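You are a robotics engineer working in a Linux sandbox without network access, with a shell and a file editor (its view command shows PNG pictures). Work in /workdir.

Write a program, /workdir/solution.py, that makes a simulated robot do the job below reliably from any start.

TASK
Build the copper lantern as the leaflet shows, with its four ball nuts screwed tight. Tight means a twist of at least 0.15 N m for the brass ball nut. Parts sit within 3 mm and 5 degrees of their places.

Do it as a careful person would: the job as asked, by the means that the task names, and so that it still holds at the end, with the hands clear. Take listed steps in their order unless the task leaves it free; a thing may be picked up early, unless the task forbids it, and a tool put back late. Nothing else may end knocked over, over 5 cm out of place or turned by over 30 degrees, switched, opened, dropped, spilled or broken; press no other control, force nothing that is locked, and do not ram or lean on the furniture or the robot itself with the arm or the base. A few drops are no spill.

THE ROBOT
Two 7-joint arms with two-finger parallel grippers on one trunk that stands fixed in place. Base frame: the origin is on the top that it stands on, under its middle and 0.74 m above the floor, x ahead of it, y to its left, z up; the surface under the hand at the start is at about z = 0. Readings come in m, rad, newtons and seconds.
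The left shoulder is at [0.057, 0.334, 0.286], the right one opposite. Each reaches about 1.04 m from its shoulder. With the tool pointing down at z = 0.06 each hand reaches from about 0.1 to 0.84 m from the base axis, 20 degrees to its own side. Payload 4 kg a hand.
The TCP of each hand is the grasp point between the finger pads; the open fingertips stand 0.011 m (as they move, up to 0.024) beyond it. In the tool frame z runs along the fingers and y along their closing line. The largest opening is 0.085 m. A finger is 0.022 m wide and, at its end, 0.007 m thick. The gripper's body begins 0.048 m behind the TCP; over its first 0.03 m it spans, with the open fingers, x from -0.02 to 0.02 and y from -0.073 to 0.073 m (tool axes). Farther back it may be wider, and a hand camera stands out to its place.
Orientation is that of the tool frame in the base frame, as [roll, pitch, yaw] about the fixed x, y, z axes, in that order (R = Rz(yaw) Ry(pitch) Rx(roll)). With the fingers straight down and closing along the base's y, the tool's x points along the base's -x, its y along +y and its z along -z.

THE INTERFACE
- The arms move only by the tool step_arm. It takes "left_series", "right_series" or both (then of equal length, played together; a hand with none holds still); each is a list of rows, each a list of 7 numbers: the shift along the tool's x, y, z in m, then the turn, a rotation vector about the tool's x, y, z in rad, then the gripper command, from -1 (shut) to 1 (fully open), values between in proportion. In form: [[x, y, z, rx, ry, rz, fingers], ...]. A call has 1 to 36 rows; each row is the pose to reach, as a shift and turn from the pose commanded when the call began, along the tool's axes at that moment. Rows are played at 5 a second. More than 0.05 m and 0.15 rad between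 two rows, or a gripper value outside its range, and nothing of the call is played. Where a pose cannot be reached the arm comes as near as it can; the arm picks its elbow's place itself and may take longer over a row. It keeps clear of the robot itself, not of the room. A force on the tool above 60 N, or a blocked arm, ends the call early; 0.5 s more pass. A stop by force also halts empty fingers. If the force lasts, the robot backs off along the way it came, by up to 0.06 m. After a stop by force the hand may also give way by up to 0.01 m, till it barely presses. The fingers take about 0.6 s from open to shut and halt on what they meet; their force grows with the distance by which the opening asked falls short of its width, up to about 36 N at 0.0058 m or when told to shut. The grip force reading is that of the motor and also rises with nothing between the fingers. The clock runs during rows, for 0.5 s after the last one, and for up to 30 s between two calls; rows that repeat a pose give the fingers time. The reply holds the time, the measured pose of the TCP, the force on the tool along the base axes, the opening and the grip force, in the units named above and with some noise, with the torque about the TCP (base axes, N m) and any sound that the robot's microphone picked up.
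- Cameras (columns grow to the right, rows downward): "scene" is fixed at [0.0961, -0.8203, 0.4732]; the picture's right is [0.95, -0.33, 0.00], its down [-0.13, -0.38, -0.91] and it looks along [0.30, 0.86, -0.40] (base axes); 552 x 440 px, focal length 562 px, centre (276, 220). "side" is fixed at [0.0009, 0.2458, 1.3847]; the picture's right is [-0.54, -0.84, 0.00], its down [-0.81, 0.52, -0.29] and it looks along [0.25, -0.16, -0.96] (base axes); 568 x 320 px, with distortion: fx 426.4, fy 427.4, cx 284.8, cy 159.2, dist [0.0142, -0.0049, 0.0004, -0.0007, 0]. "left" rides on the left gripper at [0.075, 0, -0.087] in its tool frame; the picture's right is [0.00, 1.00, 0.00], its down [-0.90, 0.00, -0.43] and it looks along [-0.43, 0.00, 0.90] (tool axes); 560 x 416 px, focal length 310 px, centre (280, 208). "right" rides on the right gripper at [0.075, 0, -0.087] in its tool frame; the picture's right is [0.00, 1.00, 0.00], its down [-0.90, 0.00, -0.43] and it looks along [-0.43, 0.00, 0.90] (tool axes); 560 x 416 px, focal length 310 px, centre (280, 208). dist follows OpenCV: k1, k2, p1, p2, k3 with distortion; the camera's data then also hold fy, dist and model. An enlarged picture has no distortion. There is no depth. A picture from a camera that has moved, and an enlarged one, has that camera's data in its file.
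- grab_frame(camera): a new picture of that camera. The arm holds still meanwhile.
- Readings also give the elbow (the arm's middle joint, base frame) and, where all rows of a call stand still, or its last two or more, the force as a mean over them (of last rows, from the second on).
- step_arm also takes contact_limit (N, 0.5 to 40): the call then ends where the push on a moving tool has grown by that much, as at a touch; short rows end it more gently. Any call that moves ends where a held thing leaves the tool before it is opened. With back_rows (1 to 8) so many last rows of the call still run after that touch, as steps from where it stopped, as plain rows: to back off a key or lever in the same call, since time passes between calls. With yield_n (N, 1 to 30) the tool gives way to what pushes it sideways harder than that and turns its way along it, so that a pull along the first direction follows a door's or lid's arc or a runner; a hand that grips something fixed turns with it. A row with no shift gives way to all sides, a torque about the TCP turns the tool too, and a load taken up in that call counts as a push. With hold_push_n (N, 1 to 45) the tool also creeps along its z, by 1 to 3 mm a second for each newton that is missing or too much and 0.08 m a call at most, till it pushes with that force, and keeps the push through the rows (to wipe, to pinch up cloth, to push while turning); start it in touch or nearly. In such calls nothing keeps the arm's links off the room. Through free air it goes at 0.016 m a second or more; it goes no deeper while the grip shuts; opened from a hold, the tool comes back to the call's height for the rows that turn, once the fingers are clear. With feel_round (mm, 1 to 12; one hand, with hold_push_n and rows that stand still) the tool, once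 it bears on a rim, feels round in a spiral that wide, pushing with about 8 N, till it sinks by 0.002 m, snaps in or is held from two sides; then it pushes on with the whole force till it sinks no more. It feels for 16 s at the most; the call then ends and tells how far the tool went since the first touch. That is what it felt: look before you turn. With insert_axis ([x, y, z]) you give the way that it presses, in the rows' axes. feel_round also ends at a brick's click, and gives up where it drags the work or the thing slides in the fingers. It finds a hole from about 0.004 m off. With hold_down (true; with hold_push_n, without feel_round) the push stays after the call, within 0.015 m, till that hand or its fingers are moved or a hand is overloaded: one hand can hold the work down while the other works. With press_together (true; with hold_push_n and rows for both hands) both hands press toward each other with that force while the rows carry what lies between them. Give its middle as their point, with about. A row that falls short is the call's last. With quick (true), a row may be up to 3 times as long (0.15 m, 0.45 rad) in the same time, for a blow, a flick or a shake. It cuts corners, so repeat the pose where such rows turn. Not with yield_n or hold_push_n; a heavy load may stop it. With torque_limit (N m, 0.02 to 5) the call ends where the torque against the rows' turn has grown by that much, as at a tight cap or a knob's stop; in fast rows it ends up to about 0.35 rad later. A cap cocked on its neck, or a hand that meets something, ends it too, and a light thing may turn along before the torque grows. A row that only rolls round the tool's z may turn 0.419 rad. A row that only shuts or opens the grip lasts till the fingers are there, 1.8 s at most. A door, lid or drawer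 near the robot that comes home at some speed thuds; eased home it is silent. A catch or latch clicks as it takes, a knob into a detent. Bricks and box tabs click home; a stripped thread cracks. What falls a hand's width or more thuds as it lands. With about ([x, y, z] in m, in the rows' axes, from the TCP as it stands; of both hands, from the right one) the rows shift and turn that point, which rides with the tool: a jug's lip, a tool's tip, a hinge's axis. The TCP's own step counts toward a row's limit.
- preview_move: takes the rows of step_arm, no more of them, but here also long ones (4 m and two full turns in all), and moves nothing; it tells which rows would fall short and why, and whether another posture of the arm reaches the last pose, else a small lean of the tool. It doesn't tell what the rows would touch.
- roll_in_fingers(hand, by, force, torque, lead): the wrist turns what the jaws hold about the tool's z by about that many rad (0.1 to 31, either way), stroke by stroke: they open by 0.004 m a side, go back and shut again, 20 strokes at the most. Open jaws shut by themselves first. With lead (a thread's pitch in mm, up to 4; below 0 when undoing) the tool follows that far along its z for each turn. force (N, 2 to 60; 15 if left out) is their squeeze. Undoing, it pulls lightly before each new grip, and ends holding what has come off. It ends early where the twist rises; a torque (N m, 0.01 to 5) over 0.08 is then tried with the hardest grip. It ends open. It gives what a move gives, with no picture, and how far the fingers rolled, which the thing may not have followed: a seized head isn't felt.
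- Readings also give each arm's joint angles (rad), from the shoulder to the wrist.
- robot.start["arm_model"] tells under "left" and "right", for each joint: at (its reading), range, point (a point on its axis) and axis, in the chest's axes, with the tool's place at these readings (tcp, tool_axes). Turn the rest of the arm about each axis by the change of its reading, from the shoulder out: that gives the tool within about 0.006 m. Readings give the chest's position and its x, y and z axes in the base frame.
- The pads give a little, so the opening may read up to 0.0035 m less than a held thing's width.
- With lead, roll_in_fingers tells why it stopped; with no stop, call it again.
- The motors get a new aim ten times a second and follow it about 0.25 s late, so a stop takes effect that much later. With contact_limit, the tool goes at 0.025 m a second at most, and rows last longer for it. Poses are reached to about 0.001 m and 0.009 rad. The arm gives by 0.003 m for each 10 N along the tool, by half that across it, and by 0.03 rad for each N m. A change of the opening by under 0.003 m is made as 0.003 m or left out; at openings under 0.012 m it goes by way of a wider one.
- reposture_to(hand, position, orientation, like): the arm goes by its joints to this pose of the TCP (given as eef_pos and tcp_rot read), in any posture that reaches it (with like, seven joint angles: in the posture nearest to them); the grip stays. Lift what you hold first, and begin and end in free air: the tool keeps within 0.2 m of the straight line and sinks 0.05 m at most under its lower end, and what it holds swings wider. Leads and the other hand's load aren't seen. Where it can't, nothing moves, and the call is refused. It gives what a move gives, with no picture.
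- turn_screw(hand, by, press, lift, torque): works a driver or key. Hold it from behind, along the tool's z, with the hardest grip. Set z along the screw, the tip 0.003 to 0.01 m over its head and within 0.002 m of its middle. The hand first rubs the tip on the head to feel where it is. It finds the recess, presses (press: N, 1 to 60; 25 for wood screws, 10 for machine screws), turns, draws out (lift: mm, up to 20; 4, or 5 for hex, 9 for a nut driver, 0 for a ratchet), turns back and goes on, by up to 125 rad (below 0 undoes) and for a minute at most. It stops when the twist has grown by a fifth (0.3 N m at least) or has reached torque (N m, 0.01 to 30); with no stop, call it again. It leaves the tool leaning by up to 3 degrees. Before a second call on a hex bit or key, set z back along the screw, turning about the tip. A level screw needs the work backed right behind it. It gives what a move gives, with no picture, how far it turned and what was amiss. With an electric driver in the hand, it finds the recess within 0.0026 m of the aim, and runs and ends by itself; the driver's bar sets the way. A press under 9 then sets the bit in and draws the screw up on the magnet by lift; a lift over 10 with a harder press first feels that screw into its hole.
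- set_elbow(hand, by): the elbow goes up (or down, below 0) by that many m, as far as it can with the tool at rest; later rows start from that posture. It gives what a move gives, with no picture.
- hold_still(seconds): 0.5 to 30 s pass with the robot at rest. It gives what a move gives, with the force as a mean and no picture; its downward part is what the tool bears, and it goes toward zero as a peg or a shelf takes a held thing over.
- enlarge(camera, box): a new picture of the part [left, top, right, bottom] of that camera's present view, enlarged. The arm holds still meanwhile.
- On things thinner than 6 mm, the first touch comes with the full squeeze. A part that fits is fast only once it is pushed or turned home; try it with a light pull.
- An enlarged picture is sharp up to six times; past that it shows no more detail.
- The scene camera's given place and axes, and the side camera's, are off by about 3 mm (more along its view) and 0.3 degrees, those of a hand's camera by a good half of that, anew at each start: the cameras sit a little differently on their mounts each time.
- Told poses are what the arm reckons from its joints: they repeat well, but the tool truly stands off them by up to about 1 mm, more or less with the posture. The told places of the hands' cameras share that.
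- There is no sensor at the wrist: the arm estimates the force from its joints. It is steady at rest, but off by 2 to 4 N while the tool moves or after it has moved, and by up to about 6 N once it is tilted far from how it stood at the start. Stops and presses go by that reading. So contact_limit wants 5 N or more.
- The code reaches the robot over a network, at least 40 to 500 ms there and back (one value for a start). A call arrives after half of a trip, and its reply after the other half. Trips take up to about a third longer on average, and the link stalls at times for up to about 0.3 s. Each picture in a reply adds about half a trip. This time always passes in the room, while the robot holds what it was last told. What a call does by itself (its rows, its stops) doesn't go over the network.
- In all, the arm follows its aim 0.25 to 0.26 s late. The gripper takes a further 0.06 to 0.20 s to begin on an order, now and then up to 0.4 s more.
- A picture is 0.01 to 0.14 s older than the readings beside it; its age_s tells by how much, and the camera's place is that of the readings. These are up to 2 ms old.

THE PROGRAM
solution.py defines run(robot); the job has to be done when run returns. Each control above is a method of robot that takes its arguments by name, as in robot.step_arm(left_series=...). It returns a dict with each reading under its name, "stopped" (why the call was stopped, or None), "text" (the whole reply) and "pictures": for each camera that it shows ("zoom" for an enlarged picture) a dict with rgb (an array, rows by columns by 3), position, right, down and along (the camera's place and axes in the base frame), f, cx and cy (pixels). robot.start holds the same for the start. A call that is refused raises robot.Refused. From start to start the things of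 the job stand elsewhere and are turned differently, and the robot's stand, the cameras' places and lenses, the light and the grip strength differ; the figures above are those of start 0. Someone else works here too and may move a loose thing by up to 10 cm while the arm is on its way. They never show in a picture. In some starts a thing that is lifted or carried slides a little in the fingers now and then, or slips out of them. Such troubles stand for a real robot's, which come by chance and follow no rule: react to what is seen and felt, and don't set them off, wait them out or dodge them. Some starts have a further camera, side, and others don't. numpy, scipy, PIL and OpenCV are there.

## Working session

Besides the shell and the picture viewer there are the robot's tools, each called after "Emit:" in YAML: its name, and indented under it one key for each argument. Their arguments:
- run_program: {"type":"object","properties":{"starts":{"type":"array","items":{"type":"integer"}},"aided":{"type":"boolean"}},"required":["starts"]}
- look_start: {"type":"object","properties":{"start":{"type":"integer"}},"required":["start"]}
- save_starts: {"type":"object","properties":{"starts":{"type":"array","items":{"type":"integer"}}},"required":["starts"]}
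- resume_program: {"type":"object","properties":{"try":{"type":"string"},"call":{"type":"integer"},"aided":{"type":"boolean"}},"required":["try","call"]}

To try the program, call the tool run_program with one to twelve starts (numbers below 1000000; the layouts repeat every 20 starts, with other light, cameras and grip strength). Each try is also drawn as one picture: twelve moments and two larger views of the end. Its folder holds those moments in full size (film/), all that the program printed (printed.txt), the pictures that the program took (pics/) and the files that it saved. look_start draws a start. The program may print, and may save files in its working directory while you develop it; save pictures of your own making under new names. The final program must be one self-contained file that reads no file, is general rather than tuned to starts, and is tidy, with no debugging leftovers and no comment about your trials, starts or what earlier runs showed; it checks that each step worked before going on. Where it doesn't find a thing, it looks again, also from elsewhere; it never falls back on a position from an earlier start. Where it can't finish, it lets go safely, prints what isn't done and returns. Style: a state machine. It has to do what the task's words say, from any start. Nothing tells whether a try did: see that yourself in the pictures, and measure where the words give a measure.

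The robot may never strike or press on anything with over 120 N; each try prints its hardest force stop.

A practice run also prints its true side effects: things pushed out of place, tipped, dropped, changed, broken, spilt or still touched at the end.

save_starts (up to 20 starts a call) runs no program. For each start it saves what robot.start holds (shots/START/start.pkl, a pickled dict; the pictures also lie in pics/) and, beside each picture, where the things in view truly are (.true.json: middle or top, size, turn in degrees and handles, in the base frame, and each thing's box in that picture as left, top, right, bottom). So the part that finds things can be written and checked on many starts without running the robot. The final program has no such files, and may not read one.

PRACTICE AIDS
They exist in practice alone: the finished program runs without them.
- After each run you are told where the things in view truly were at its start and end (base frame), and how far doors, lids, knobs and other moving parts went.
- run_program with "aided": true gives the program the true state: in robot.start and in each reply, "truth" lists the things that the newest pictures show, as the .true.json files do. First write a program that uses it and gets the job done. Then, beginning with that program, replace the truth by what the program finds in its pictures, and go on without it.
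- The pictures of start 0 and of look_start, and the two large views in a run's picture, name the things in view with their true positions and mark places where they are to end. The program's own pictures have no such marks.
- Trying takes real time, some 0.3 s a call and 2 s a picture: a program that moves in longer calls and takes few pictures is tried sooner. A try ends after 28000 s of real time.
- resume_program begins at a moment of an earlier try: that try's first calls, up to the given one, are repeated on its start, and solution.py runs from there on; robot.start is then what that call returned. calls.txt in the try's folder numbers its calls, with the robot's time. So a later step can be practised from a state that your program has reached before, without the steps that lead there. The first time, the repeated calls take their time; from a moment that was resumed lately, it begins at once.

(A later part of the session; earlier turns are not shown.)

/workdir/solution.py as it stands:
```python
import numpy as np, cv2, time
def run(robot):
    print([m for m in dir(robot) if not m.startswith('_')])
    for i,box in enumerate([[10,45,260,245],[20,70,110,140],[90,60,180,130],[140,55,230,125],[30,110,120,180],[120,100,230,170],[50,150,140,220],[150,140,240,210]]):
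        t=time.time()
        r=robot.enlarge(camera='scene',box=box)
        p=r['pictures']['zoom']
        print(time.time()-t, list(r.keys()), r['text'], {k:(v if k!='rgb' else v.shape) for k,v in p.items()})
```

Emit:
run_program:
  starts: [1]
  aided: true

```text
start 1: the program ran to its end; ended at 4 s after 8 calls; force stops 0; side effects: none; picture: runs/002_start1/film.png
truly, at the start (base frame, m): lantern base middle [0.155, -0.127, 0.073], turned 122.0 degrees; copper candle holder middle [0.456, -0.067, 0.018], turned -139.0 degrees; white tea light middle [0.386, -0.597, 0.01], turned -180.0 degrees; copper post middle [0.35, 0.145, 0.06], turned -87.0 degrees; amber pane middle [0.271, -0.29, 0.061], turned 17.0 degrees; copper post middle [0.353, 0.093, 0.06], turned -87.0 degrees; amber pane middle [0.284, -0.336, 0.061], turned 17.0 degrees; copper post middle [0.356, 0.041, 0.06], turned -87.0 degrees; amber pane middle [0.298, -0.382, 0.061], turned 17.0 degrees; copper post middle [0.359, -0.011, 0.06], turned -87.0 degrees; amber pane middle [0.312, -0.428, 0.061], turned 17.0 degrees; walnut top frame middle [0.483, 0.074, 0.017], turned -104.0 degrees; copper pyramid roof middle [0.462, -0.422, 0.037], turned 152.0 degrees; brass ball nut middle [0.319, -0.189, 0.012], turned -15.0 degrees; brass ball nut middle [0.14, 0.189, 0.012], turned -176.0 degrees; brass ball nut middle [0.201, 0.216, 0.012], turned 40.0 degrees
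truly, at the end (base frame, m): lantern base middle [0.155, -0.127, 0.073], turned 122.0 degrees; copper candle holder middle [0.456, -0.067, 0.018], turned -139.0 degrees; white tea light middle [0.386, -0.597, 0.01], turned -180.0 degrees; copper post middle [0.35, 0.145, 0.06], turned -87.0 degrees; amber pane middle [0.271, -0.29, 0.061], turned 17.0 degrees; copper post middle [0.353, 0.093, 0.06], turned -87.0 degrees; amber pane middle [0.284, -0.336, 0.061], turned 17.0 degrees; copper post middle [0.356, 0.041, 0.06], turned -87.0 degrees; amber pane middle [0.298, -0.382, 0.061], turned 17.0 degrees; copper post middle [0.359, -0.011, 0.06], turned -87.0 degrees; amber pane middle [0.312, -0.428, 0.061], turned 17.0 degrees; walnut top frame middle [0.483, 0.074, 0.017], turned -104.0 degrees; copper pyramid roof middle [0.462, -0.422, 0.037], turned 152.0 degrees; brass ball nut middle [0.319, -0.189, 0.012], turned -15.0 degrees; brass ball nut middle [0.14, 0.189, 0.012], turned -176.0 degrees; brass ball nut middle [0.201, 0.216, 0.012], turned 40.0 degrees
552, 3)}
1.239621639251709 ['stopped', 'text', '6.13 times; it has an f, cx and cy of its own', 'truth', 'pictures'] 6.13 times; it has an f, cx and cy of its own {'position': array([-0.3867,  0.4216,  0.513 ]), 'right': array([-0.6542, -0.7563,  0.    ]), 'down': array([-0.3387,  0.293 , -0.8941]), 'along': array([ 0.6762, -0.585 , -0.4478]), 'f': 3646.2, 'cx': 1140.8, 'cy': 986.7, 'age_s': 0.049, 'rgb': (440, 552, 3)}
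1.2141532897949219 ['stopped', 'text', '6.13 times; it has an f, cx and cy of its own', 'truth', 'pictures'] 6.13 times; it has an f, cx and cy of its own {'position': array([-0.3867,  0.4216,  0.513 ]), 'right': array([-0.6542, -0.7563,  0.    ]), 'down': array([-0.3387,  0.293 , -0.8941]), 'along': array([ 0.6762, -0.585 , -0.4478]), 'f': 3646.2, 'cx': 834.1, 'cy': 1017.3, 'age_s': 0.023, 'rgb': (440, 552, 3)}
1.2056374549865723 ['stopped', 'text', '6.13 times; it has an f, cx and cy of its own', 'truth', 'pictures'] 6.13 times; it has an f, cx and cy of its own {'position': array([-0.3867,  0.4216,  0.513 ]), 'right': array([-0.6542, -0.7563,  0.    ]), 'down': array([-0.3387,  0.293 , -0.8941]), 'along': array([ 0.6762, -0.585 , -0.4478]), 'f': 3646.2, 'cx': 1508.8, 'cy': 680.0, 'age_s': 0.039, 'rgb': (440, 552, 3)}
1.0651617050170898 ['stopped', 'text', '5.02 times; it has an f, cx and cy of its own', 'truth', 'pictures'] 5.02 times; it has an f, cx and cy of its own {'position': array([-0.3867,  0.4216,  0.513 ]), 'right': array([-0.6542, -0.7563,  0.    ]), 'down': array([-0.3387,  0.293 , -0.8941]), 'along': array([ 0.6762, -0.585 , -0.4478]), 'f': 2983.3, 'cx': 782.8, 'cy': 646.5, 'age_s': 0.046, 'rgb': (440, 552, 3)}
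1.163992166519165 ['stopped', 'text', '6.13 times; it has an f, cx and cy of its own', 'truth', 'pictures'] 6.13 times; it has an f, cx and cy of its own {'position': array([-0.3867,  0.4216,  0.513 ]), 'right': array([-0.6542, -0.7563,  0.    ]), 'down': array([-0.3387,  0.293 , -0.8941]), 'along': array([ 0.6762, -0.585 , -0.4478]), 'f': 3646.2, 'cx': 1386.1, 'cy': 434.7, 'age_s': 0.05, 'rgb': (440, 552, 3)}
0.9770164489746094 ['stopped', 'text', '6.13 times; it has an f, cx and cy of its own', 'truth', 'pictures'] 6.13 times; it has an f, cx and cy of its own {'position': array([-0.3867,  0.4216,  0.513 ]), 'right': array([-0.6542, -0.7563,  0.    ]), 'down': array([-0.3387,  0.293 , -0.8941]), 'along': array([ 0.6762, -0.585 , -0.4478]), 'f': 3646.2, 'cx': 772.8, 'cy': 496.0, 'age_s': 0.047, 'rgb': (440, 552, 3)}
```

```bash
cd /workdir; ls -R runs | head -60; head -c 1500 runs/002_start1/printed.txt; cat runs/002_start1/calls.txt; python3 - <<'E'
import cv2,glob,numpy as np
f=sorted(glob.glob('/workdir/runs/002_start1/pics/*zoom*.png'))
ims=[cv2.imread(x) for x in f]
print([i.shape for i in ims])
ims=[cv2.copyMakeBorder(i,0,440-i.shape[0],0,552-i.shape[1],0) for i in ims]
ims.append(ims[0]*0)
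cv2.imwrite('/workdir/w/a.png',np.vstack([np.hstack(ims[i*3:i*3+3]) for i in range(3)]))
E
```

```text
runs:
002_start1

runs/002_start1:
calls.txt
film
film.png
pics
printed.txt
solution.py

runs/002_start1/film:
00_0s.png
01_0s.png
02_0s.png
03_0s.png
04_0s.png
05_0s.png
06_4s.png
07_4s.png
08_4s.png
09_4s.png
10_4s.png
11_4s.png

runs/002_start1/pics:
000_left.json
000_left.png
000_right.json
000_right.png
000_scene.json
000_scene.png
000_side.json
000_side.png
001_zoom.json
001_zoom.png
002_zoom.json
002_zoom.png
003_zoom.json
003_zoom.png
004_zoom.json
004_zoom.png
005_zoom.json
005_zoom.png
006_zoom.json
006_zoom.png
007_zoom.json
007_zoom.png
008_zoom.json
008_zoom.png
['Refused', 'start']
1.2695834636688232 ['stopped', 'text', '2.20 times; it has an f, cx and cy of its own', 'truth', 'pictures'] 2.20 times; it has an f, cx and cy of its own {'position': array([-0.3867,  0.4216,  0.513 ]), 'right': array([-0.6542, -0.7563,  0.    ]), 'down': array([-0.3387,  0.293 , -0.8941]), 'along': array([ 0.6762, -0.585 , -0.4478]), 'f': 1307.9, 'cx': 586.2, 'cy': 385.0, 'age_s': 0.029, 'rgb': (440, 552, 3)}
1.254697561264038 ['stopped', 'text', '6.13 times; it has an f, cx and cy of its own', 'truth', 'pictures'] 6.13 times; it has an f, cx and cy of its own {'position': array([-0.3867,  0.4216,  0.513 ]), 'right': array([-0.6542, -0.7563,  0.    ]), 'down': array([-0.3387,  0.293 , -0.8941]), 'along': array([ 0.6762, -0.585 , -0.4478]), 'f': 3646.2, 'cx': 1570.1, 'cy': 925.3, 'age_s': 0.022, 'rgb': (440, 552, 3)}
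1.239621639251709 ['stopped', 'text', '6.13 times; it has an f, cx and cy of its own', 'truth', 'pictures'] 6.13 times; it has an f, cx and cy of its own {'position': array([-0.3867,  0.4216,  0.513 ]), 'right': array([-0.6542, -0.7563,  0.    ]), 'down': array([-0.3387,  0.293 , -0.8941]), 'along': array([ 0.6762, -0.585 , -0.4478]), 'f': 3646.2, 'cx': 1140.8, 'cy': 986.7, 'age_s': 0.049, 'rgb': (440, 552, 3)}
1.2141532897949219 ['stopped', 'text', '6.13 times; it has an f, cx and cy of its own', 'truth', 'pictures'] 6.13 times; it has an f, cx and cy of its own {'position': array([-0.3867,  0.4216,  0.513 ]), 'right': array([-0.6542, -0.751 0.2 s enlarge
2 0.8 s enlarge
3 1.3 s enlarge
4 1.9 s enlarge
5 2.4 s enlarge
6 3.0 s enlarge
7 3.5 s enlarge
8 4.1 s enlarge
[(440, 552, 3), (440, 552, 3), (440, 552, 3), (440, 552, 3), (440, 552, 3), (440, 552, 3), (440, 552, 3), (440, 552, 3)]
```

View /workdir/w/a.png

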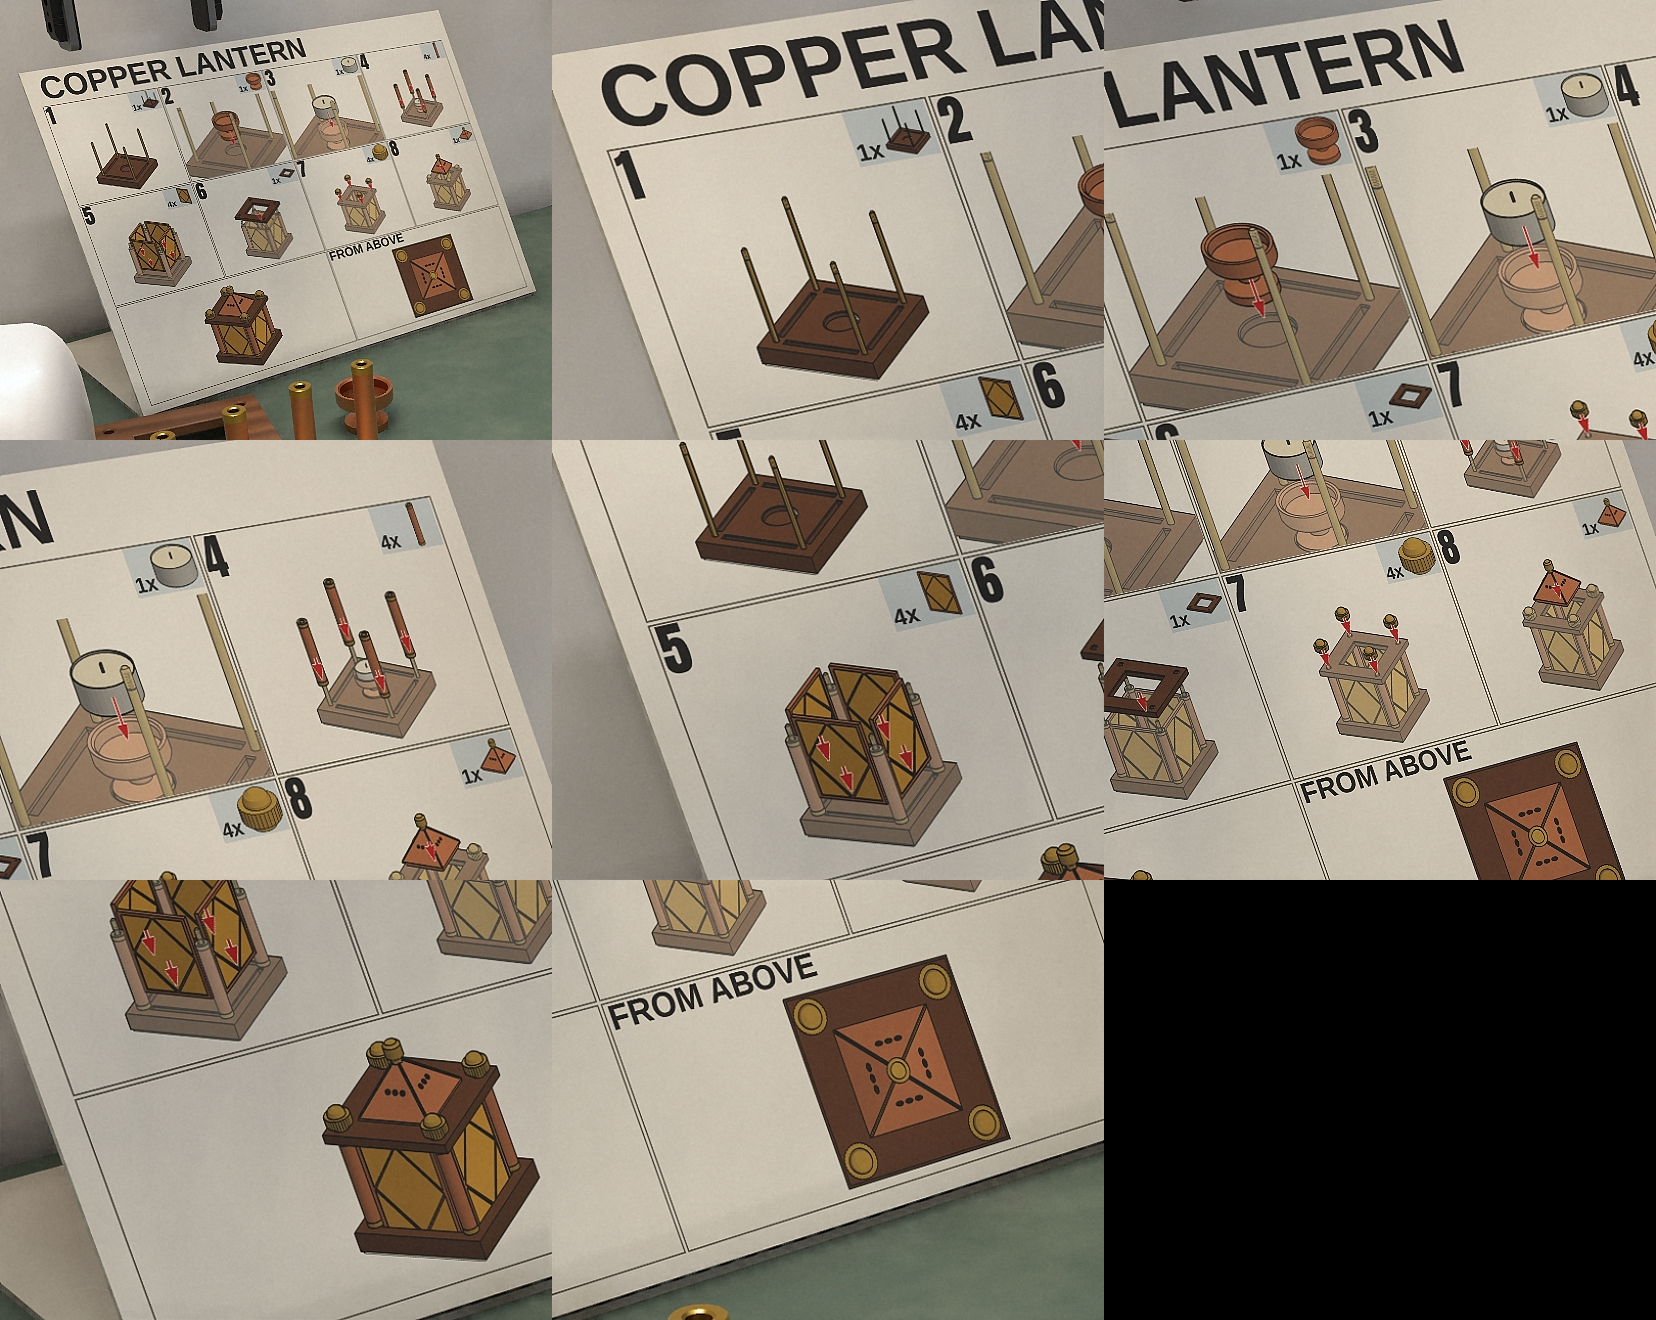

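```bash
cd /workdir; cat > w/sheet.py <<'E'
import pickle, numpy as np, cv2, sys
ims=[]
for s in range(20):
    d=pickle.load(open(f'shots/{s}/start.pkl','rb'))
    im=d['pictures']['scene']['rgb']
    o=cv2.resize(im,(400,319),interpolation=cv2.INTER_AREA)
    cv2.putText(o,f'{s}',(5,20),0,0.7,(255,255,0),2)
    ims.append(o)
cv2.imwrite('w/a.png',np.vstack([np.hstack(ims[i*5:i*5+5]) for i in range(4)])[...,::-1])
E
python3 w/sheet.py
```

```text
(no output)
```

View /workdir/w/a.png

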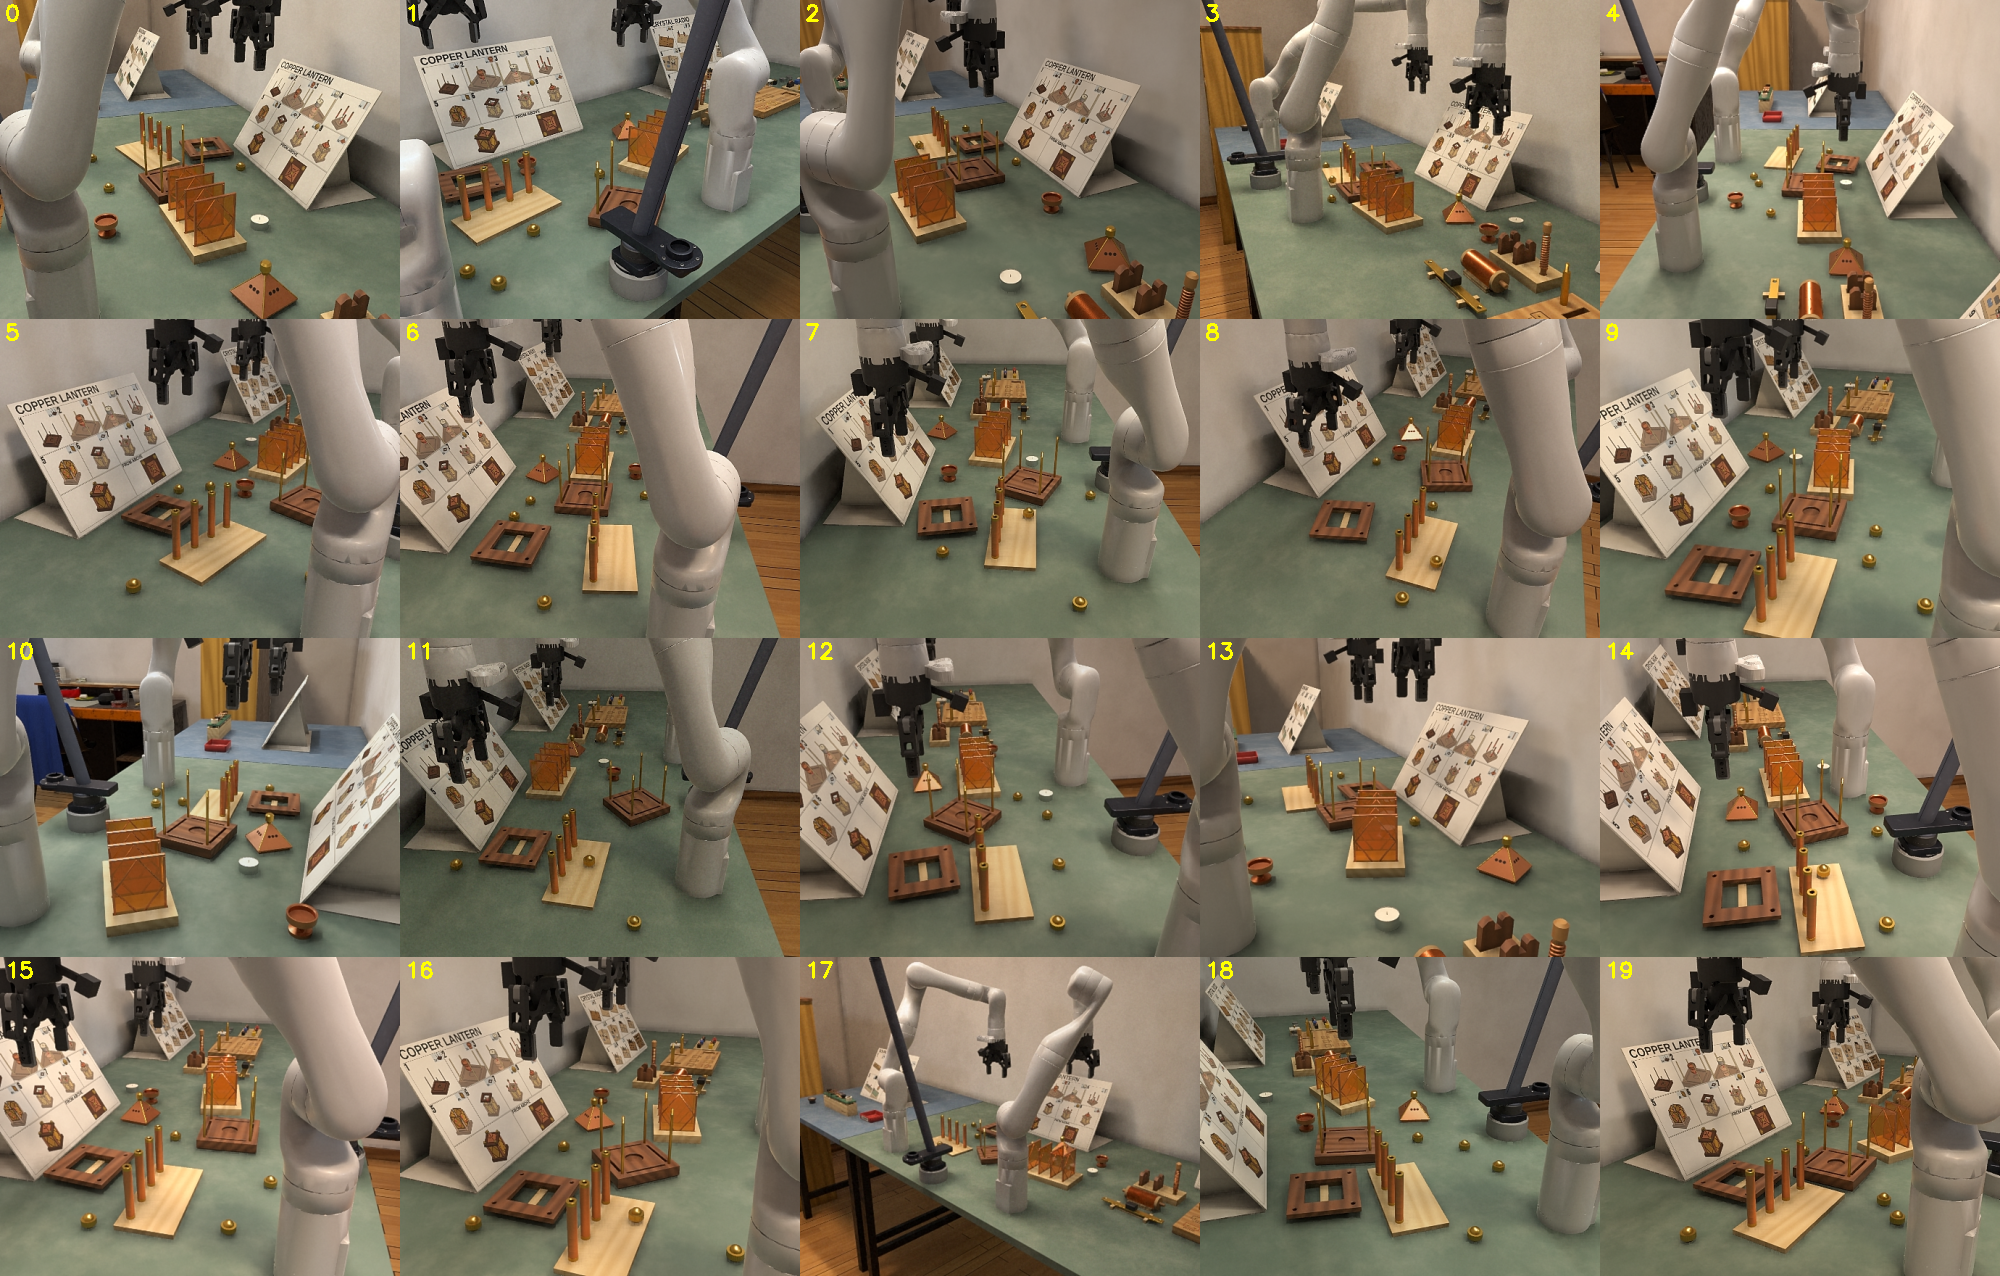

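```bash
cd /workdir; cat > w/lib0.py <<'E'
import numpy as np, cv2, time, pickle
from scipy.spatial.transform import Rotation as Rot
def rz(a): return Rot.from_rotvec([0,0,a]).as_matrix()
def ry(a): return Rot.from_rotvec([0,a,0]).as_matrix()
def rx(a): return Rot.from_rotvec([a,0,0]).as_matrix()
DOWN=np.diag([-1.,1,-1])
CAM=np.array([0.075,0,-0.087]); CT=np.arctan2(.43,.903)
def down(yaw,tilt=0): return rz(yaw)@DOWN@ry(tilt)
class Arm:
    def __init__(s,robot,name):
        s.robot=robot; s.name=name; s.g=1.; s.read(robot.start); s.p=s.mp.copy(); s.R=s.mR.copy()
    def read(s,r):
        s.r=r; s.mp=np.array(r[s.name+'_eef_pos']); s.mR=Rot.from_euler('xyz',r[s.name+'_tcp_rot']).as_matrix()
    def go(s,p=None,R=None,g=None,v=0.04,w=0.12,hold=0,**kw):
        p=s.p if p is None else np.array(p,float); R=s.R if R is None else R
        if g is not None: s.g=g
        while True:
            d=s.R.T@(p-s.p); rv=Rot.from_matrix(s.R.T@R).as_rotvec()
            n=max(1,int(np.ceil(max(np.linalg.norm(d)/v,np.linalg.norm(rv)/w))))
            m=min(n,36-hold)
            rows=[[*(d*k/n),*(rv*k/n),s.g] for k in range(1,m+1)]
            rows+= [rows[-1]]*hold
            t=time.time()
            r=s.robot.step_arm(**{s.name+'_series':[[float(x) for x in q] for q in rows]},**kw)
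            s.p=s.p+s.R@(d*m/n); s.R=s.R@Rot.from_rotvec(rv*m/n).as_matrix()
            s.read(r)
            print(s.name,'go',np.round(s.p,4),'err',np.round((s.mp-s.p)*1e3,2),np.round(Rot.from_matrix(s.mR@s.R.T).as_rotvec(),4),'q',r[s.name+'_joint angles'],'F',r[s.name+'_ft_force'],'w',r[s.name+'_grip_width'],r['stopped'],list(r.get('pictures',{})),'t %.1f clock %.1f'%(time.time()-t,r['clock']))
            if r['stopped']: s.p=s.mp.copy(); s.R=s.mR.copy(); return r
            if m==n: return r
    def look(s,pt,dist,yaw,tilt=CT):
        R=down(yaw,tilt); along=R@np.array([-np.sin(CT),0,np.cos(CT)])
        return s.go(np.array(pt)-along*dist-R@CAM,R,hold=1)
    def zoom(s,k,c=(280,208)):
        return s.robot.enlarge(camera=s.name,box=[c[0]-280/k,c[1]-208/k,c[0]+280/k,c[1]+208/k])
E
cat w/lib0.py > solution.py; cat >> solution.py <<'E'
def run(robot):
    L=Arm(robot,'left'); Rr=Arm(robot,'right')
    r=L.look([0.33,0.28,0],0.5,0); print(r['text'])
    Rr.look([0.33,-0.25,0],0.5,0)
    Rr.look([0.329,0.056,0.02],0.33,np.radians(9)+0.0); Rr.zoom(2.6); Rr.zoom(6,(240,160))
    Rr.look([0.329,0.056,0.07],0.30,np.radians(9),-0.3); Rr.zoom(2)
    Rr.look([0.329,-0.145,0.06],0.30,0); Rr.zoom(2)
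    Rr.look([0.335,-0.215,0.06],0.25,1.2,-0.4); Rr.zoom(2)
    Rr.look([0.362,-0.366,0.03],0.25,0,-0.4); Rr.zoom(3)
    Rr.look([0.454,-0.17,0.01],0.33,0.5); Rr.zoom(6)
    Rr.look([0.145,-0.097,0.02],0.33,1.5,0); Rr.zoom(6)
    Rr.look([0.33,-0.3,0],0.5,0)
    L.look([0.483,0.249,0.02],0.3,0); L.zoom(2.6)
    L.look([0.337,0.282,0.06],0.3,0); L.zoom(2)
    L.look([0.369,0.425,0.01],0.25,0,-0.3); L.zoom(6)
    L.look([0.337,0.282,0.06],0.25,0,-0.4); L.zoom(2)
E
```

```text
(no output)
```

Emit:
run_program:
  starts: [0]

```text
start 0: the program ran to its end; ended at 33 s after 26 calls; force stops 0; side effects: none; picture: runs/003_start0/film.png
truly, at the start (base frame, m): lantern base middle [0.329, 0.056, 0.073], turned 99.0 degrees; copper candle holder middle [0.145, -0.097, 0.018], turned -161.0 degrees; white tea light middle [0.454, -0.17, 0.01], turned -106.0 degrees; copper post middle [0.315, 0.357, 0.06], turned -74.0 degrees; amber pane middle [0.323, -0.072, 0.061], turned 5.0 degrees; copper post middle [0.329, 0.307, 0.06], turned -74.0 degrees; amber pane middle [0.327, -0.12, 0.061], turned 5.0 degrees; copper post middle [0.344, 0.257, 0.06], turned -74.0 degrees; amber pane middle [0.331, -0.167, 0.061], turned 5.0 degrees; copper post middle [0.359, 0.207, 0.06], turned -74.0 degrees; amber pane middle [0.335, -0.215, 0.061], turned 5.0 degrees; walnut top frame middle [0.483, 0.249, 0.017], turned -92.0 degrees; copper pyramid roof middle [0.362, -0.366, 0.037], turned -163.0 degrees; brass ball nut middle [0.173, 0.088, 0.012], turned 20.0 degrees; brass ball nut middle [0.369, 0.425, 0.012], turned -49.0 degrees; brass ball nut middle [0.152, 0.288, 0.012], turned -127.0 degrees
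truly, at the end (base frame, m): lantern base middle [0.329, 0.056, 0.073], turned 99.0 degrees; copper candle holder middle [0.145, -0.097, 0.018], turned -161.0 degrees; white tea light middle [0.454, -0.17, 0.01], turned -106.0 degrees; copper post middle [0.315, 0.357, 0.06], turned -74.0 degrees; amber pane middle [0.323, -0.072, 0.061], turned 5.0 degrees; copper post middle [0.329, 0.307, 0.06], turned -74.0 degrees; amber pane middle [0.327, -0.12, 0.061], turned 5.0 degrees; copper post middle [0.344, 0.257, 0.06], turned -74.0 degrees; amber pane middle [0.331, -0.167, 0.061], turned 5.0 degrees; copper post middle [0.359, 0.207, 0.06], turned -74.0 degrees; amber pane middle [0.335, -0.215, 0.061], turned 5.0 degrees; walnut top frame middle [0.483, 0.249, 0.017], turned -92.0 degrees; copper pyramid roof middle [0.362, -0.366, 0.037], turned -163.0 degrees; brass ball nut middle [0.173, 0.088, 0.012], turned 20.0 degrees; brass ball nut middle [0.369, 0.425, 0.012], turned -49.0 degrees; brass ball nut middle [0.152, 0.288, 0.012], turned -127.0 degrees
 0.0, 1.0]]
right go [ 0.3603 -0.25    0.3892] err [-0.31  0.4   0.09] [ 0.0032  0.0026 -0.0011] q [0.007, 0.321, -0.25, 1.316, -0.04, 1.944, 2.873] F [1.2, -1.9, 0.6] w 0.0851 None [] t 1.8 clock 3.4
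right go [0.3589 0.0607 0.2392] err [-0.24  0.46 -0.21] [ 0.0013  0.0008 -0.0042] q [0.614, 0.785, -0.328, 1.038, -0.065, 1.682, 2.409] F [1.1, -2.0, 0.8] w 0.0851 None [] t 2.6 clock 5.9
right go [0.2244 0.0394 0.2297] err [ 0.2   0.07 -0.09] [ 0.0032  0.0015 -0.0024] q [1.175, 0.246, -0.225, 1.901, 0.419, 0.939, 1.667] F [0.8, -2.5, -0.6] w 0.0851 None [] t 2.3 clock 8.3
right go [ 0.3593 -0.145   0.2492] err [-0.41  0.5   0.29] [0.0041 0.0006 0.0016] q [0.182, 0.483, -0.333, 1.548, -0.061, 1.524, 2.651] F [0.9, -0.1, 0.5] w 0.0851 None [] t 2.3 clock 10.7
right go [ 0.3046 -0.2932  0.1751] err [ 0.12  0.43 -0.32] [ 0.0053 -0.0056 -0.0028] q [-1.243, 1.223, -2.094, 2.407, 0.993, 1.23, 3.054] F [-0.1, -1.3, -0.5] w 0.0851 None [] t 3.8 clock 14.4
right go [ 0.2781 -0.366   0.1451] err [18.24 48.2  20.08] [0.004  0.0017 0.7924] q [-1.604, 0.808, -1.901, 2.527, 0.908, 0.73, 3.014] F [1.6, -2.2, -2.2] w 0.0851 None [] t 2.4 clock 16.8
right go [ 0.4806 -0.1555  0.2292] err [-192.1   129.27   19.99] [-5.800e-03  3.000e-04  7.931e-01] q [0.429, 0.853, -1.22, 1.393, 0.648, 1.855, 2.791] F [0.0, -1.5, 0.5] w 0.0851 None [] t 2.8 clock 19.8
right go [ 0.1403 -0.1637  0.2309] err [-33.97 -56.49  19.16] [-0.1005  0.0124  0.5805] q [-0.047, 0.824, -2.368, 2.304, 0.466, 1.576, 2.677] F [0.4, 0.3, -0.3] w 0.0851 None [] t 2.5 clock 22.1
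right go [ 0.3603 -0.3     0.3892] err [ -7.81 100.5   14.39] [-0.0783  0.0009  0.6362] q [0.166, 0.398, -0.581, 1.225, 0.251, 2.053, 3.061] F [0.9, -0.7, -0.1] w 0.0851 None [] t 3.9 clock 26.1
left go [0.5133 0.249  0.2092] err [ 0.39  0.2  -0.91] [ 0.0014 -0.0014 -0.0043] q [-0.243, 0.948, -0.932, 1.096, 0.489, 1.784, 2.574] F [-3.7, 1.1, -0.8] w 0.0851 None [] t 2.5 clock 28.0
left go [0.3673 0.282  0.2492] err [ 0.09 -0.1  -0.61] [ 0.0014 -0.0044 -0.0043] q [-0.55, 0.635, -1.079, 1.628, 0.328, 1.599, 2.538] F [-5.1, -0.5, 1.7] w 0.0851 None [] t 1.5 clock 29.7
left go [0.297  0.425  0.1329] err [ 2.93 -3.9   4.68] [-0.0015  0.026   0.0001] q [-1.733, 0.445, -1.531, 2.529, 0.913, 0.476, 2.609] F [-2.8, 1.2, -1.0] w 0.0851 None [] t 2.7 clock 32.2
left go [0.2531 0.282  0.1751] err [ 46.74 135.6  -35.62] [ 0.0016  0.126  -0.0011] q [-1.737, 0.436, -1.552, 2.531, 0.899, 0.48, 2.604] F [-1.5, 1.9, -2.2] w 0.0851 None [] t 0.9 clock 33.1
```

```bash
cd /workdir; head -c 2500 runs/003_start0/printed.txt; cat > w/mont.py <<'E'
import cv2,glob,numpy as np,sys
def mont(files,out='/workdir/w/a.png',cols=3,scale=1.0,label=True):
    ims=[]
    for f in files:
        i=cv2.imread(f) if isinstance(f,str) else f
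        if i.shape[0]>416 or i.shape[1]>560:
            k=min(416/i.shape[0],560/i.shape[1]); i=cv2.resize(i,None,fx=k,fy=k,interpolation=cv2.INTER_AREA)
        i=cv2.copyMakeBorder(i,0,416-i.shape[0],0,560-i.shape[1],0)
        if scale!=1: i=cv2.resize(i,None,fx=scale,fy=scale,interpolation=cv2.INTER_AREA)
        if label and isinstance(f,str): cv2.putText(i,f.split('/')[-1][:-4],(3,14),0,0.45,(0,255,255),1)
        ims.append(i)
    while len(ims)%cols: ims.append(ims[0]*0)
    cv2.imwrite(out,np.vstack([np.hstack(ims[i:i+cols]) for i in range(0,len(ims),cols)]))
if __name__=='__main__':
    cols=int(sys.argv[1]); scale=float(sys.argv[2]); mont(sys.argv[3:],cols=cols,scale=scale)
E
python3 w/mont.py 3 1 runs/003_start0/pics/*zoom.png
```

```text
left go [0.3603 0.28   0.3892] err [-0.01  0.1   0.49] [-0.0005 -0.0044 -0.0033] q [-0.548, 0.496, -1.127, 1.314, 0.216, 1.977, 2.581] F [-2.9, 1.6, 1.8] w 0.0851 None [] t 1.6 clock 1.6
clock: 1.6
left_eef_pos: [0.3603, 0.2801, 0.3897]
left_tcp_rot: [-3.141, -0.44, 3.138]
left_ft_force: [-2.9, 1.6, 1.8]
left_torque: [-0.19, -0.62, 0.06]
left_grip_width: 0.0851
left_grasp_force: 0.0
left_joint angles: [-0.548, 0.496, -1.127, 1.314, 0.216, 1.977, 2.581]
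left_elbow: [0.222, 0.4391, 0.6591]
right_eef_pos: [0.4522, -0.0826, 0.3325]
right_tcp_rot: [-3.141, 0.0, 3.142]
right_ft_force: [-0.1, 0.1, -0.1]
right_torque: [-0.01, -0.01, 0.0]
right_grip_width: 0.0851
right_grasp_force: 0.1
right_joint angles: [0.377, 0.386, -0.283, 1.311, 0.105, 1.459, 2.491]
right_elbow: [0.208, -0.2781, 0.6758]
left joints allow a turn about the tool's z of: [0.698, -6.109]
chest position: [0.0, 0.0001, 0.2857]
chest axes: [[1.0, 0.0, 0.0], [0.0, 1.0, 0.0], [0.0, 0.0, 1.0]]
right go [ 0.3603 -0.25    0.3892] err [-0.31  0.4   0.09] [ 0.0032  0.0026 -0.0011] q [0.007, 0.321, -0.25, 1.316, -0.04, 1.944, 2.873] F [1.2, -1.9, 0.6] w 0.0851 None [] t 1.8 clock 3.4
right go [0.3589 0.0607 0.2392] err [-0.24  0.46 -0.21] [ 0.0013  0.0008 -0.0042] q [0.614, 0.785, -0.328, 1.038, -0.065, 1.682, 2.409] F [1.1, -2.0, 0.8] w 0.0851 None [] t 2.6 clock 5.9
right go [0.2244 0.0394 0.2297] err [ 0.2   0.07 -0.09] [ 0.0032  0.0015 -0.0024] q [1.175, 0.246, -0.225, 1.901, 0.419, 0.939, 1.667] F [0.8, -2.5, -0.6] w 0.0851 None [] t 2.3 clock 8.3
right go [ 0.3593 -0.145   0.2492] err [-0.41  0.5   0.29] [0.0041 0.0006 0.0016] q [0.182, 0.483, -0.333, 1.548, -0.061, 1.524, 2.651] F [0.9, -0.1, 0.5] w 0.0851 None [] t 2.3 clock 10.7
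right go [ 0.3046 -0.2932  0.1751] err [ 0.12  0.43 -0.32] [ 0.0053 -0.0056 -0.0028] q [-1.243, 1.223, -2.094, 2.407, 0.993, 1.23, 3.054] F [-0.1, -1.3, -0.5] w 0.0851 None [] t 3.8 clock 14.4
right go [ 0.2781 -0.366   0.1451] err [18.24 48.2  20.08] [0.004  0.0017 0.7924] q [-1.604, 0.808, -1.901, 2.527, 0.908, 0.73, 3.014] F [1.6, -2.2, -2.2] w 0.0851 None [] t 2.4 clock 16.8
right go [ 0.4806 -0.1555  0.2292] err [-192.1   129.27   19.99] [-5.800e-03  3.000e-04  7.931e-01] q [0.429, 0.853, -1.22, 1.393, 0.648, 1.855, 2.791] F [0.0, -1.5, 0.5] w 0.0851 None [] t 2.8 clock 19.8
right go [ 0.1403 -0.1637  0.2309] err [-33.97 -56.49  19.16] [-0.1005  0.0124  0.5805] q [-0.047, 0.824, -2.368, 2.304, 0.466, 1.576, 2.677] F [0.4, 0.3, -0.3] w 0.0851 None [] t 2.5 clock 22.1
rig
```

View /workdir/w/a.png

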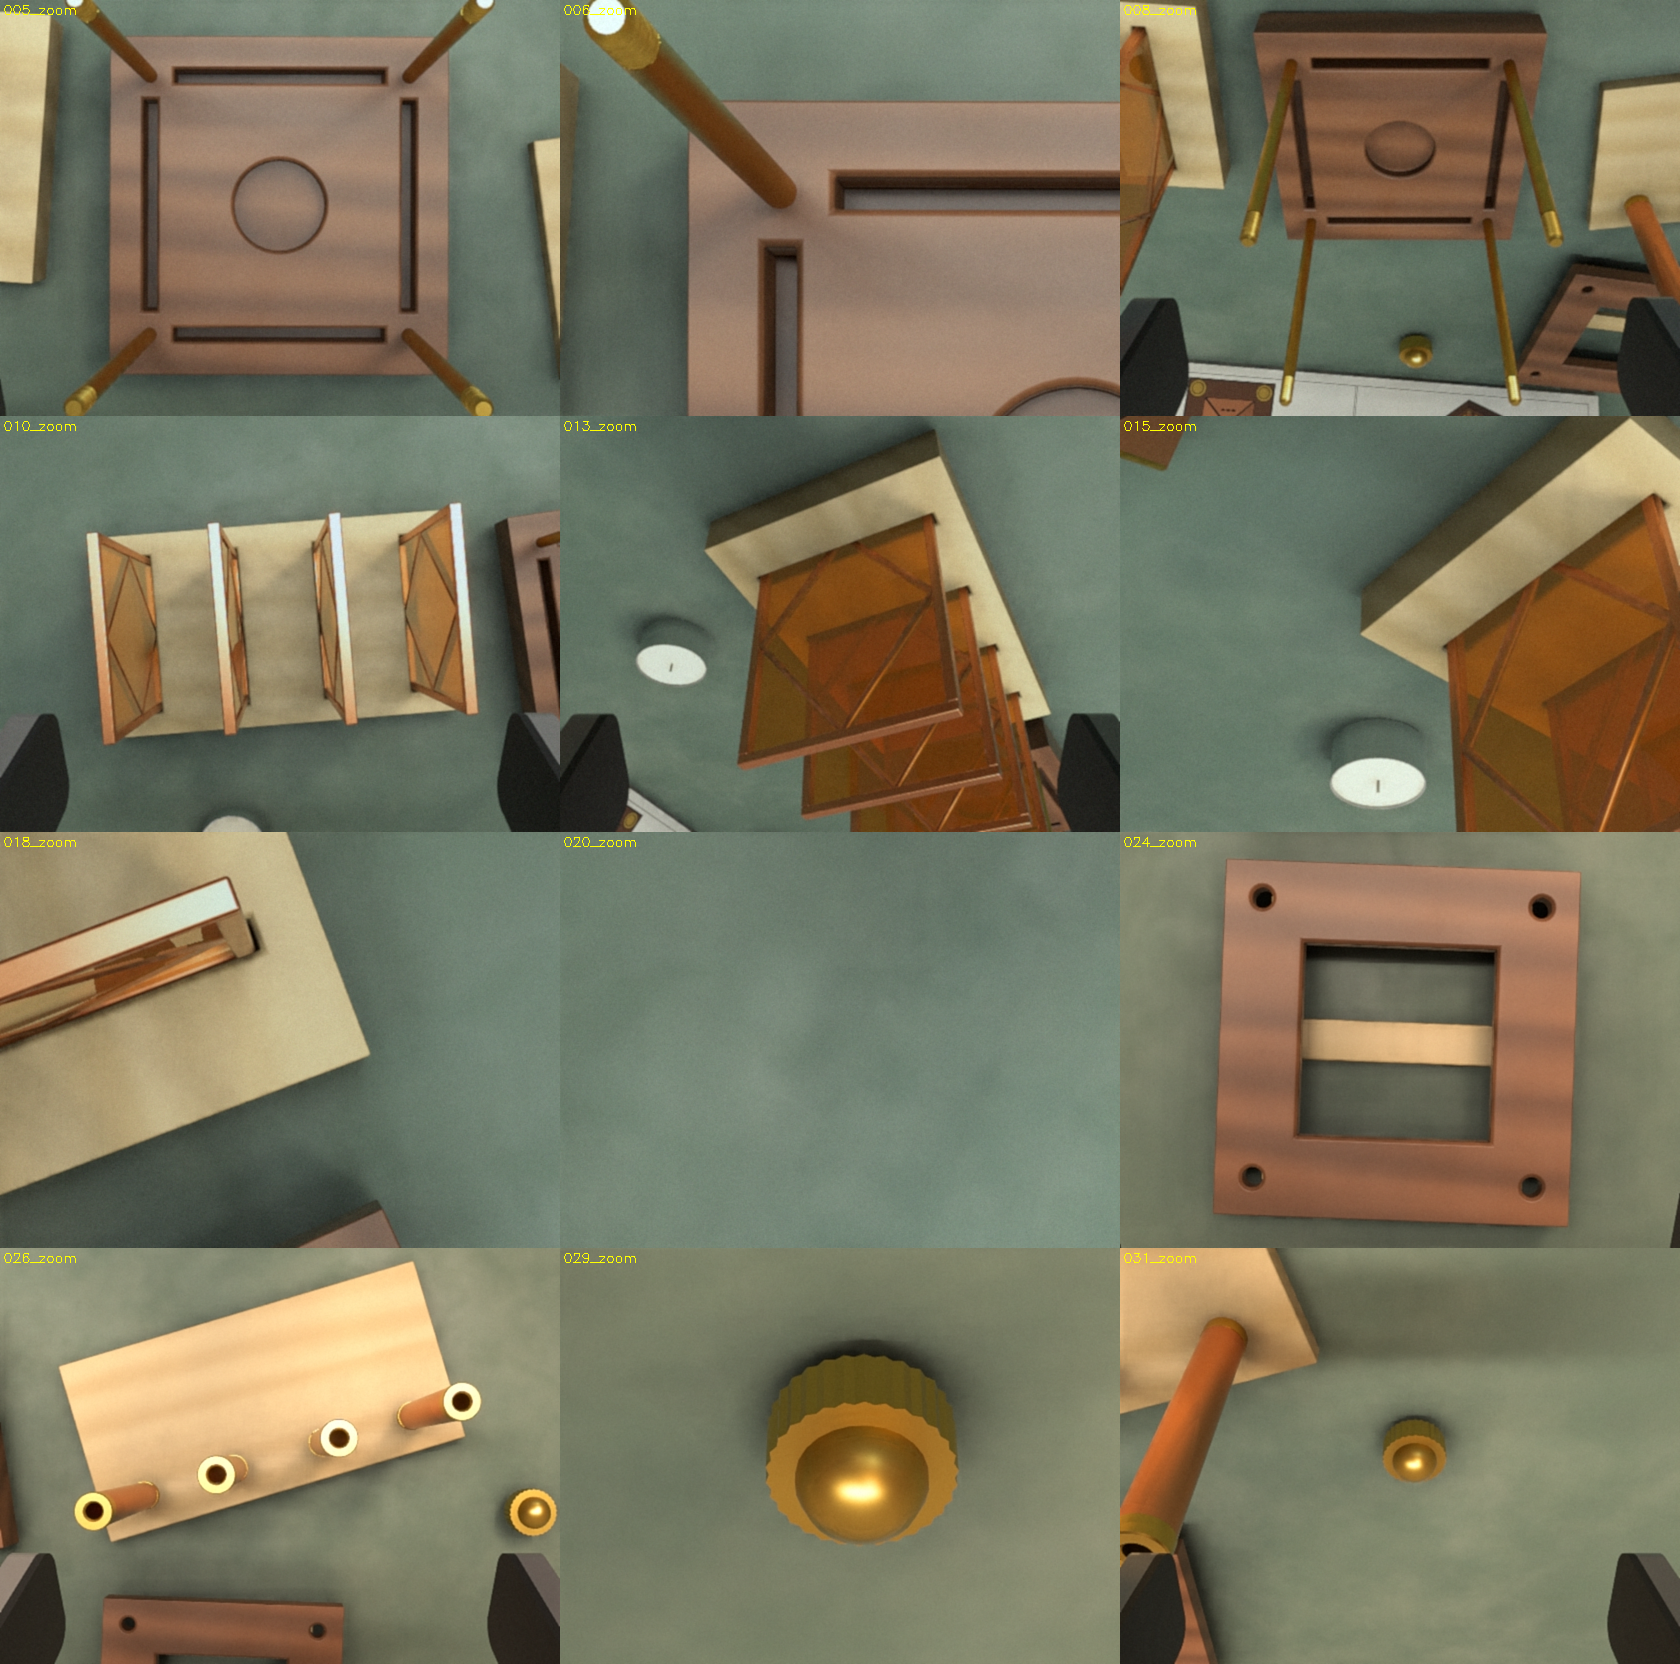

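```bash
cd /workdir; cat >> w/lib0.py <<'E'
def fk(model,q):
    R=np.eye(3); t=np.zeros(3); ax=[];pt=[]
    for a,p,q0,qi in zip(model['axis'],model['point'],model['at'],q):
        a=np.array(a);p=np.array(p)
        ax.append(R@a); pt.append(R@p+t)
        Q=Rot.from_rotvec(a*(qi-q0)).as_matrix()
        t=R@(p-Q@p)+t; R=R@Q
    return R@np.array(model['tcp'])+t+[0,0,0.2857], R@np.array(model['tool_axes']).T, np.array(ax), np.array(pt)+[0,0,0.2857]
def ik(model,side,p,R):
    sg=1 if side=='left' else -1
    az=np.arctan2(p[1]-sg*.33,p[0]-.06); psi=np.arctan2(-R[1,0],-R[0,0])
    phi=(psi-az)%(2*np.pi)
    q=np.array([-sg*az,0.5,0,1.4,0,1.2,sg*(np.pi-phi)])
    for i in range(100):
        P,Q,ax,pt=fk(model,q)
        e=np.r_[p-P,Rot.from_matrix(R@Q.T).as_rotvec()*.3]
        J=np.vstack([np.cross(ax,P-pt).T,ax.T*.3]); J[:,2]=0
        dq=J.T@np.linalg.solve(J@J.T+1e-4*np.eye(6),e); q=q+dq*min(1,.3/max(abs(dq).max(),1e-9))
        if abs(dq).max()<1e-5: break
    return q
def post(s,p,R):
    q=ik(s.robot.start['arm_model'][s.name],s.name,np.array(p,float),R); t=time.time()
    try:
        r=s.robot.reposture_to(hand=s.name,position=[float(x) for x in p],orientation=[float(x) for x in Rot.from_matrix(R).as_euler('xyz')],like=[float(x) for x in q])
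    except s.robot.Refused as e:
        print('refused',e,np.round(q,2)); return
    s.read(r); s.p=np.array(p,float); s.R=R
    print(s.name,'post',np.round(s.p,4),'err',np.round((s.mp-s.p)*1e3,2),np.round(Rot.from_matrix(s.mR@s.R.T).as_rotvec(),4),'want',np.round(q,2),'q',r[s.name+'_joint angles'],r['stopped'],'t %.1f clock %.1f'%(time.time()-t,r['clock']), [k for k in r if not k.startswith(('left','right','chest'))])
    return r
Arm.post=post
E
cat w/lib0.py > solution.py; cat >> solution.py <<'E'
def run(robot):
    L=Arm(robot,'left'); Rr=Arm(robot,'right')
    L.post(L.p,L.R); Rr.post(Rr.p,Rr.R)
    L.go([0.35,0.1,0.3]); L.go([0.15,0.05,0.3]); L.go([0.5,0.15,0.3],down(1.0)); L.go([0.35,0.4,0.3],down(2.5)); L.go([0.35,0.15,0.3],down(0))
    Rr.post([0.35,-0.2,0.30],down(np.pi/2,np.radians(90)+CT-0.0)) 
    for yaw,g in [(0,1),(np.pi/2,1),(np.pi/2,-0.3),(np.pi/2,-1),(np.pi,-1)]:
        L.go(None,down(yaw),g=g,hold=4)
        Rr.zoom(1.3)
        if yaw==np.pi/2: robot.grab_frame(camera='left')
    print(robot.preview_move(left_series=[[0,0,0.1,0,0,0,1],[0,0.6,0.1,0,0,0,1],[0,0,0.1,0,0,3,1]]))
    print(robot.preview_move(left_series=[[0,0,0.05,0,0,0,1]]))
    print(robot.grab_frame(camera='left').keys())
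E
```

```text
(no output)
```

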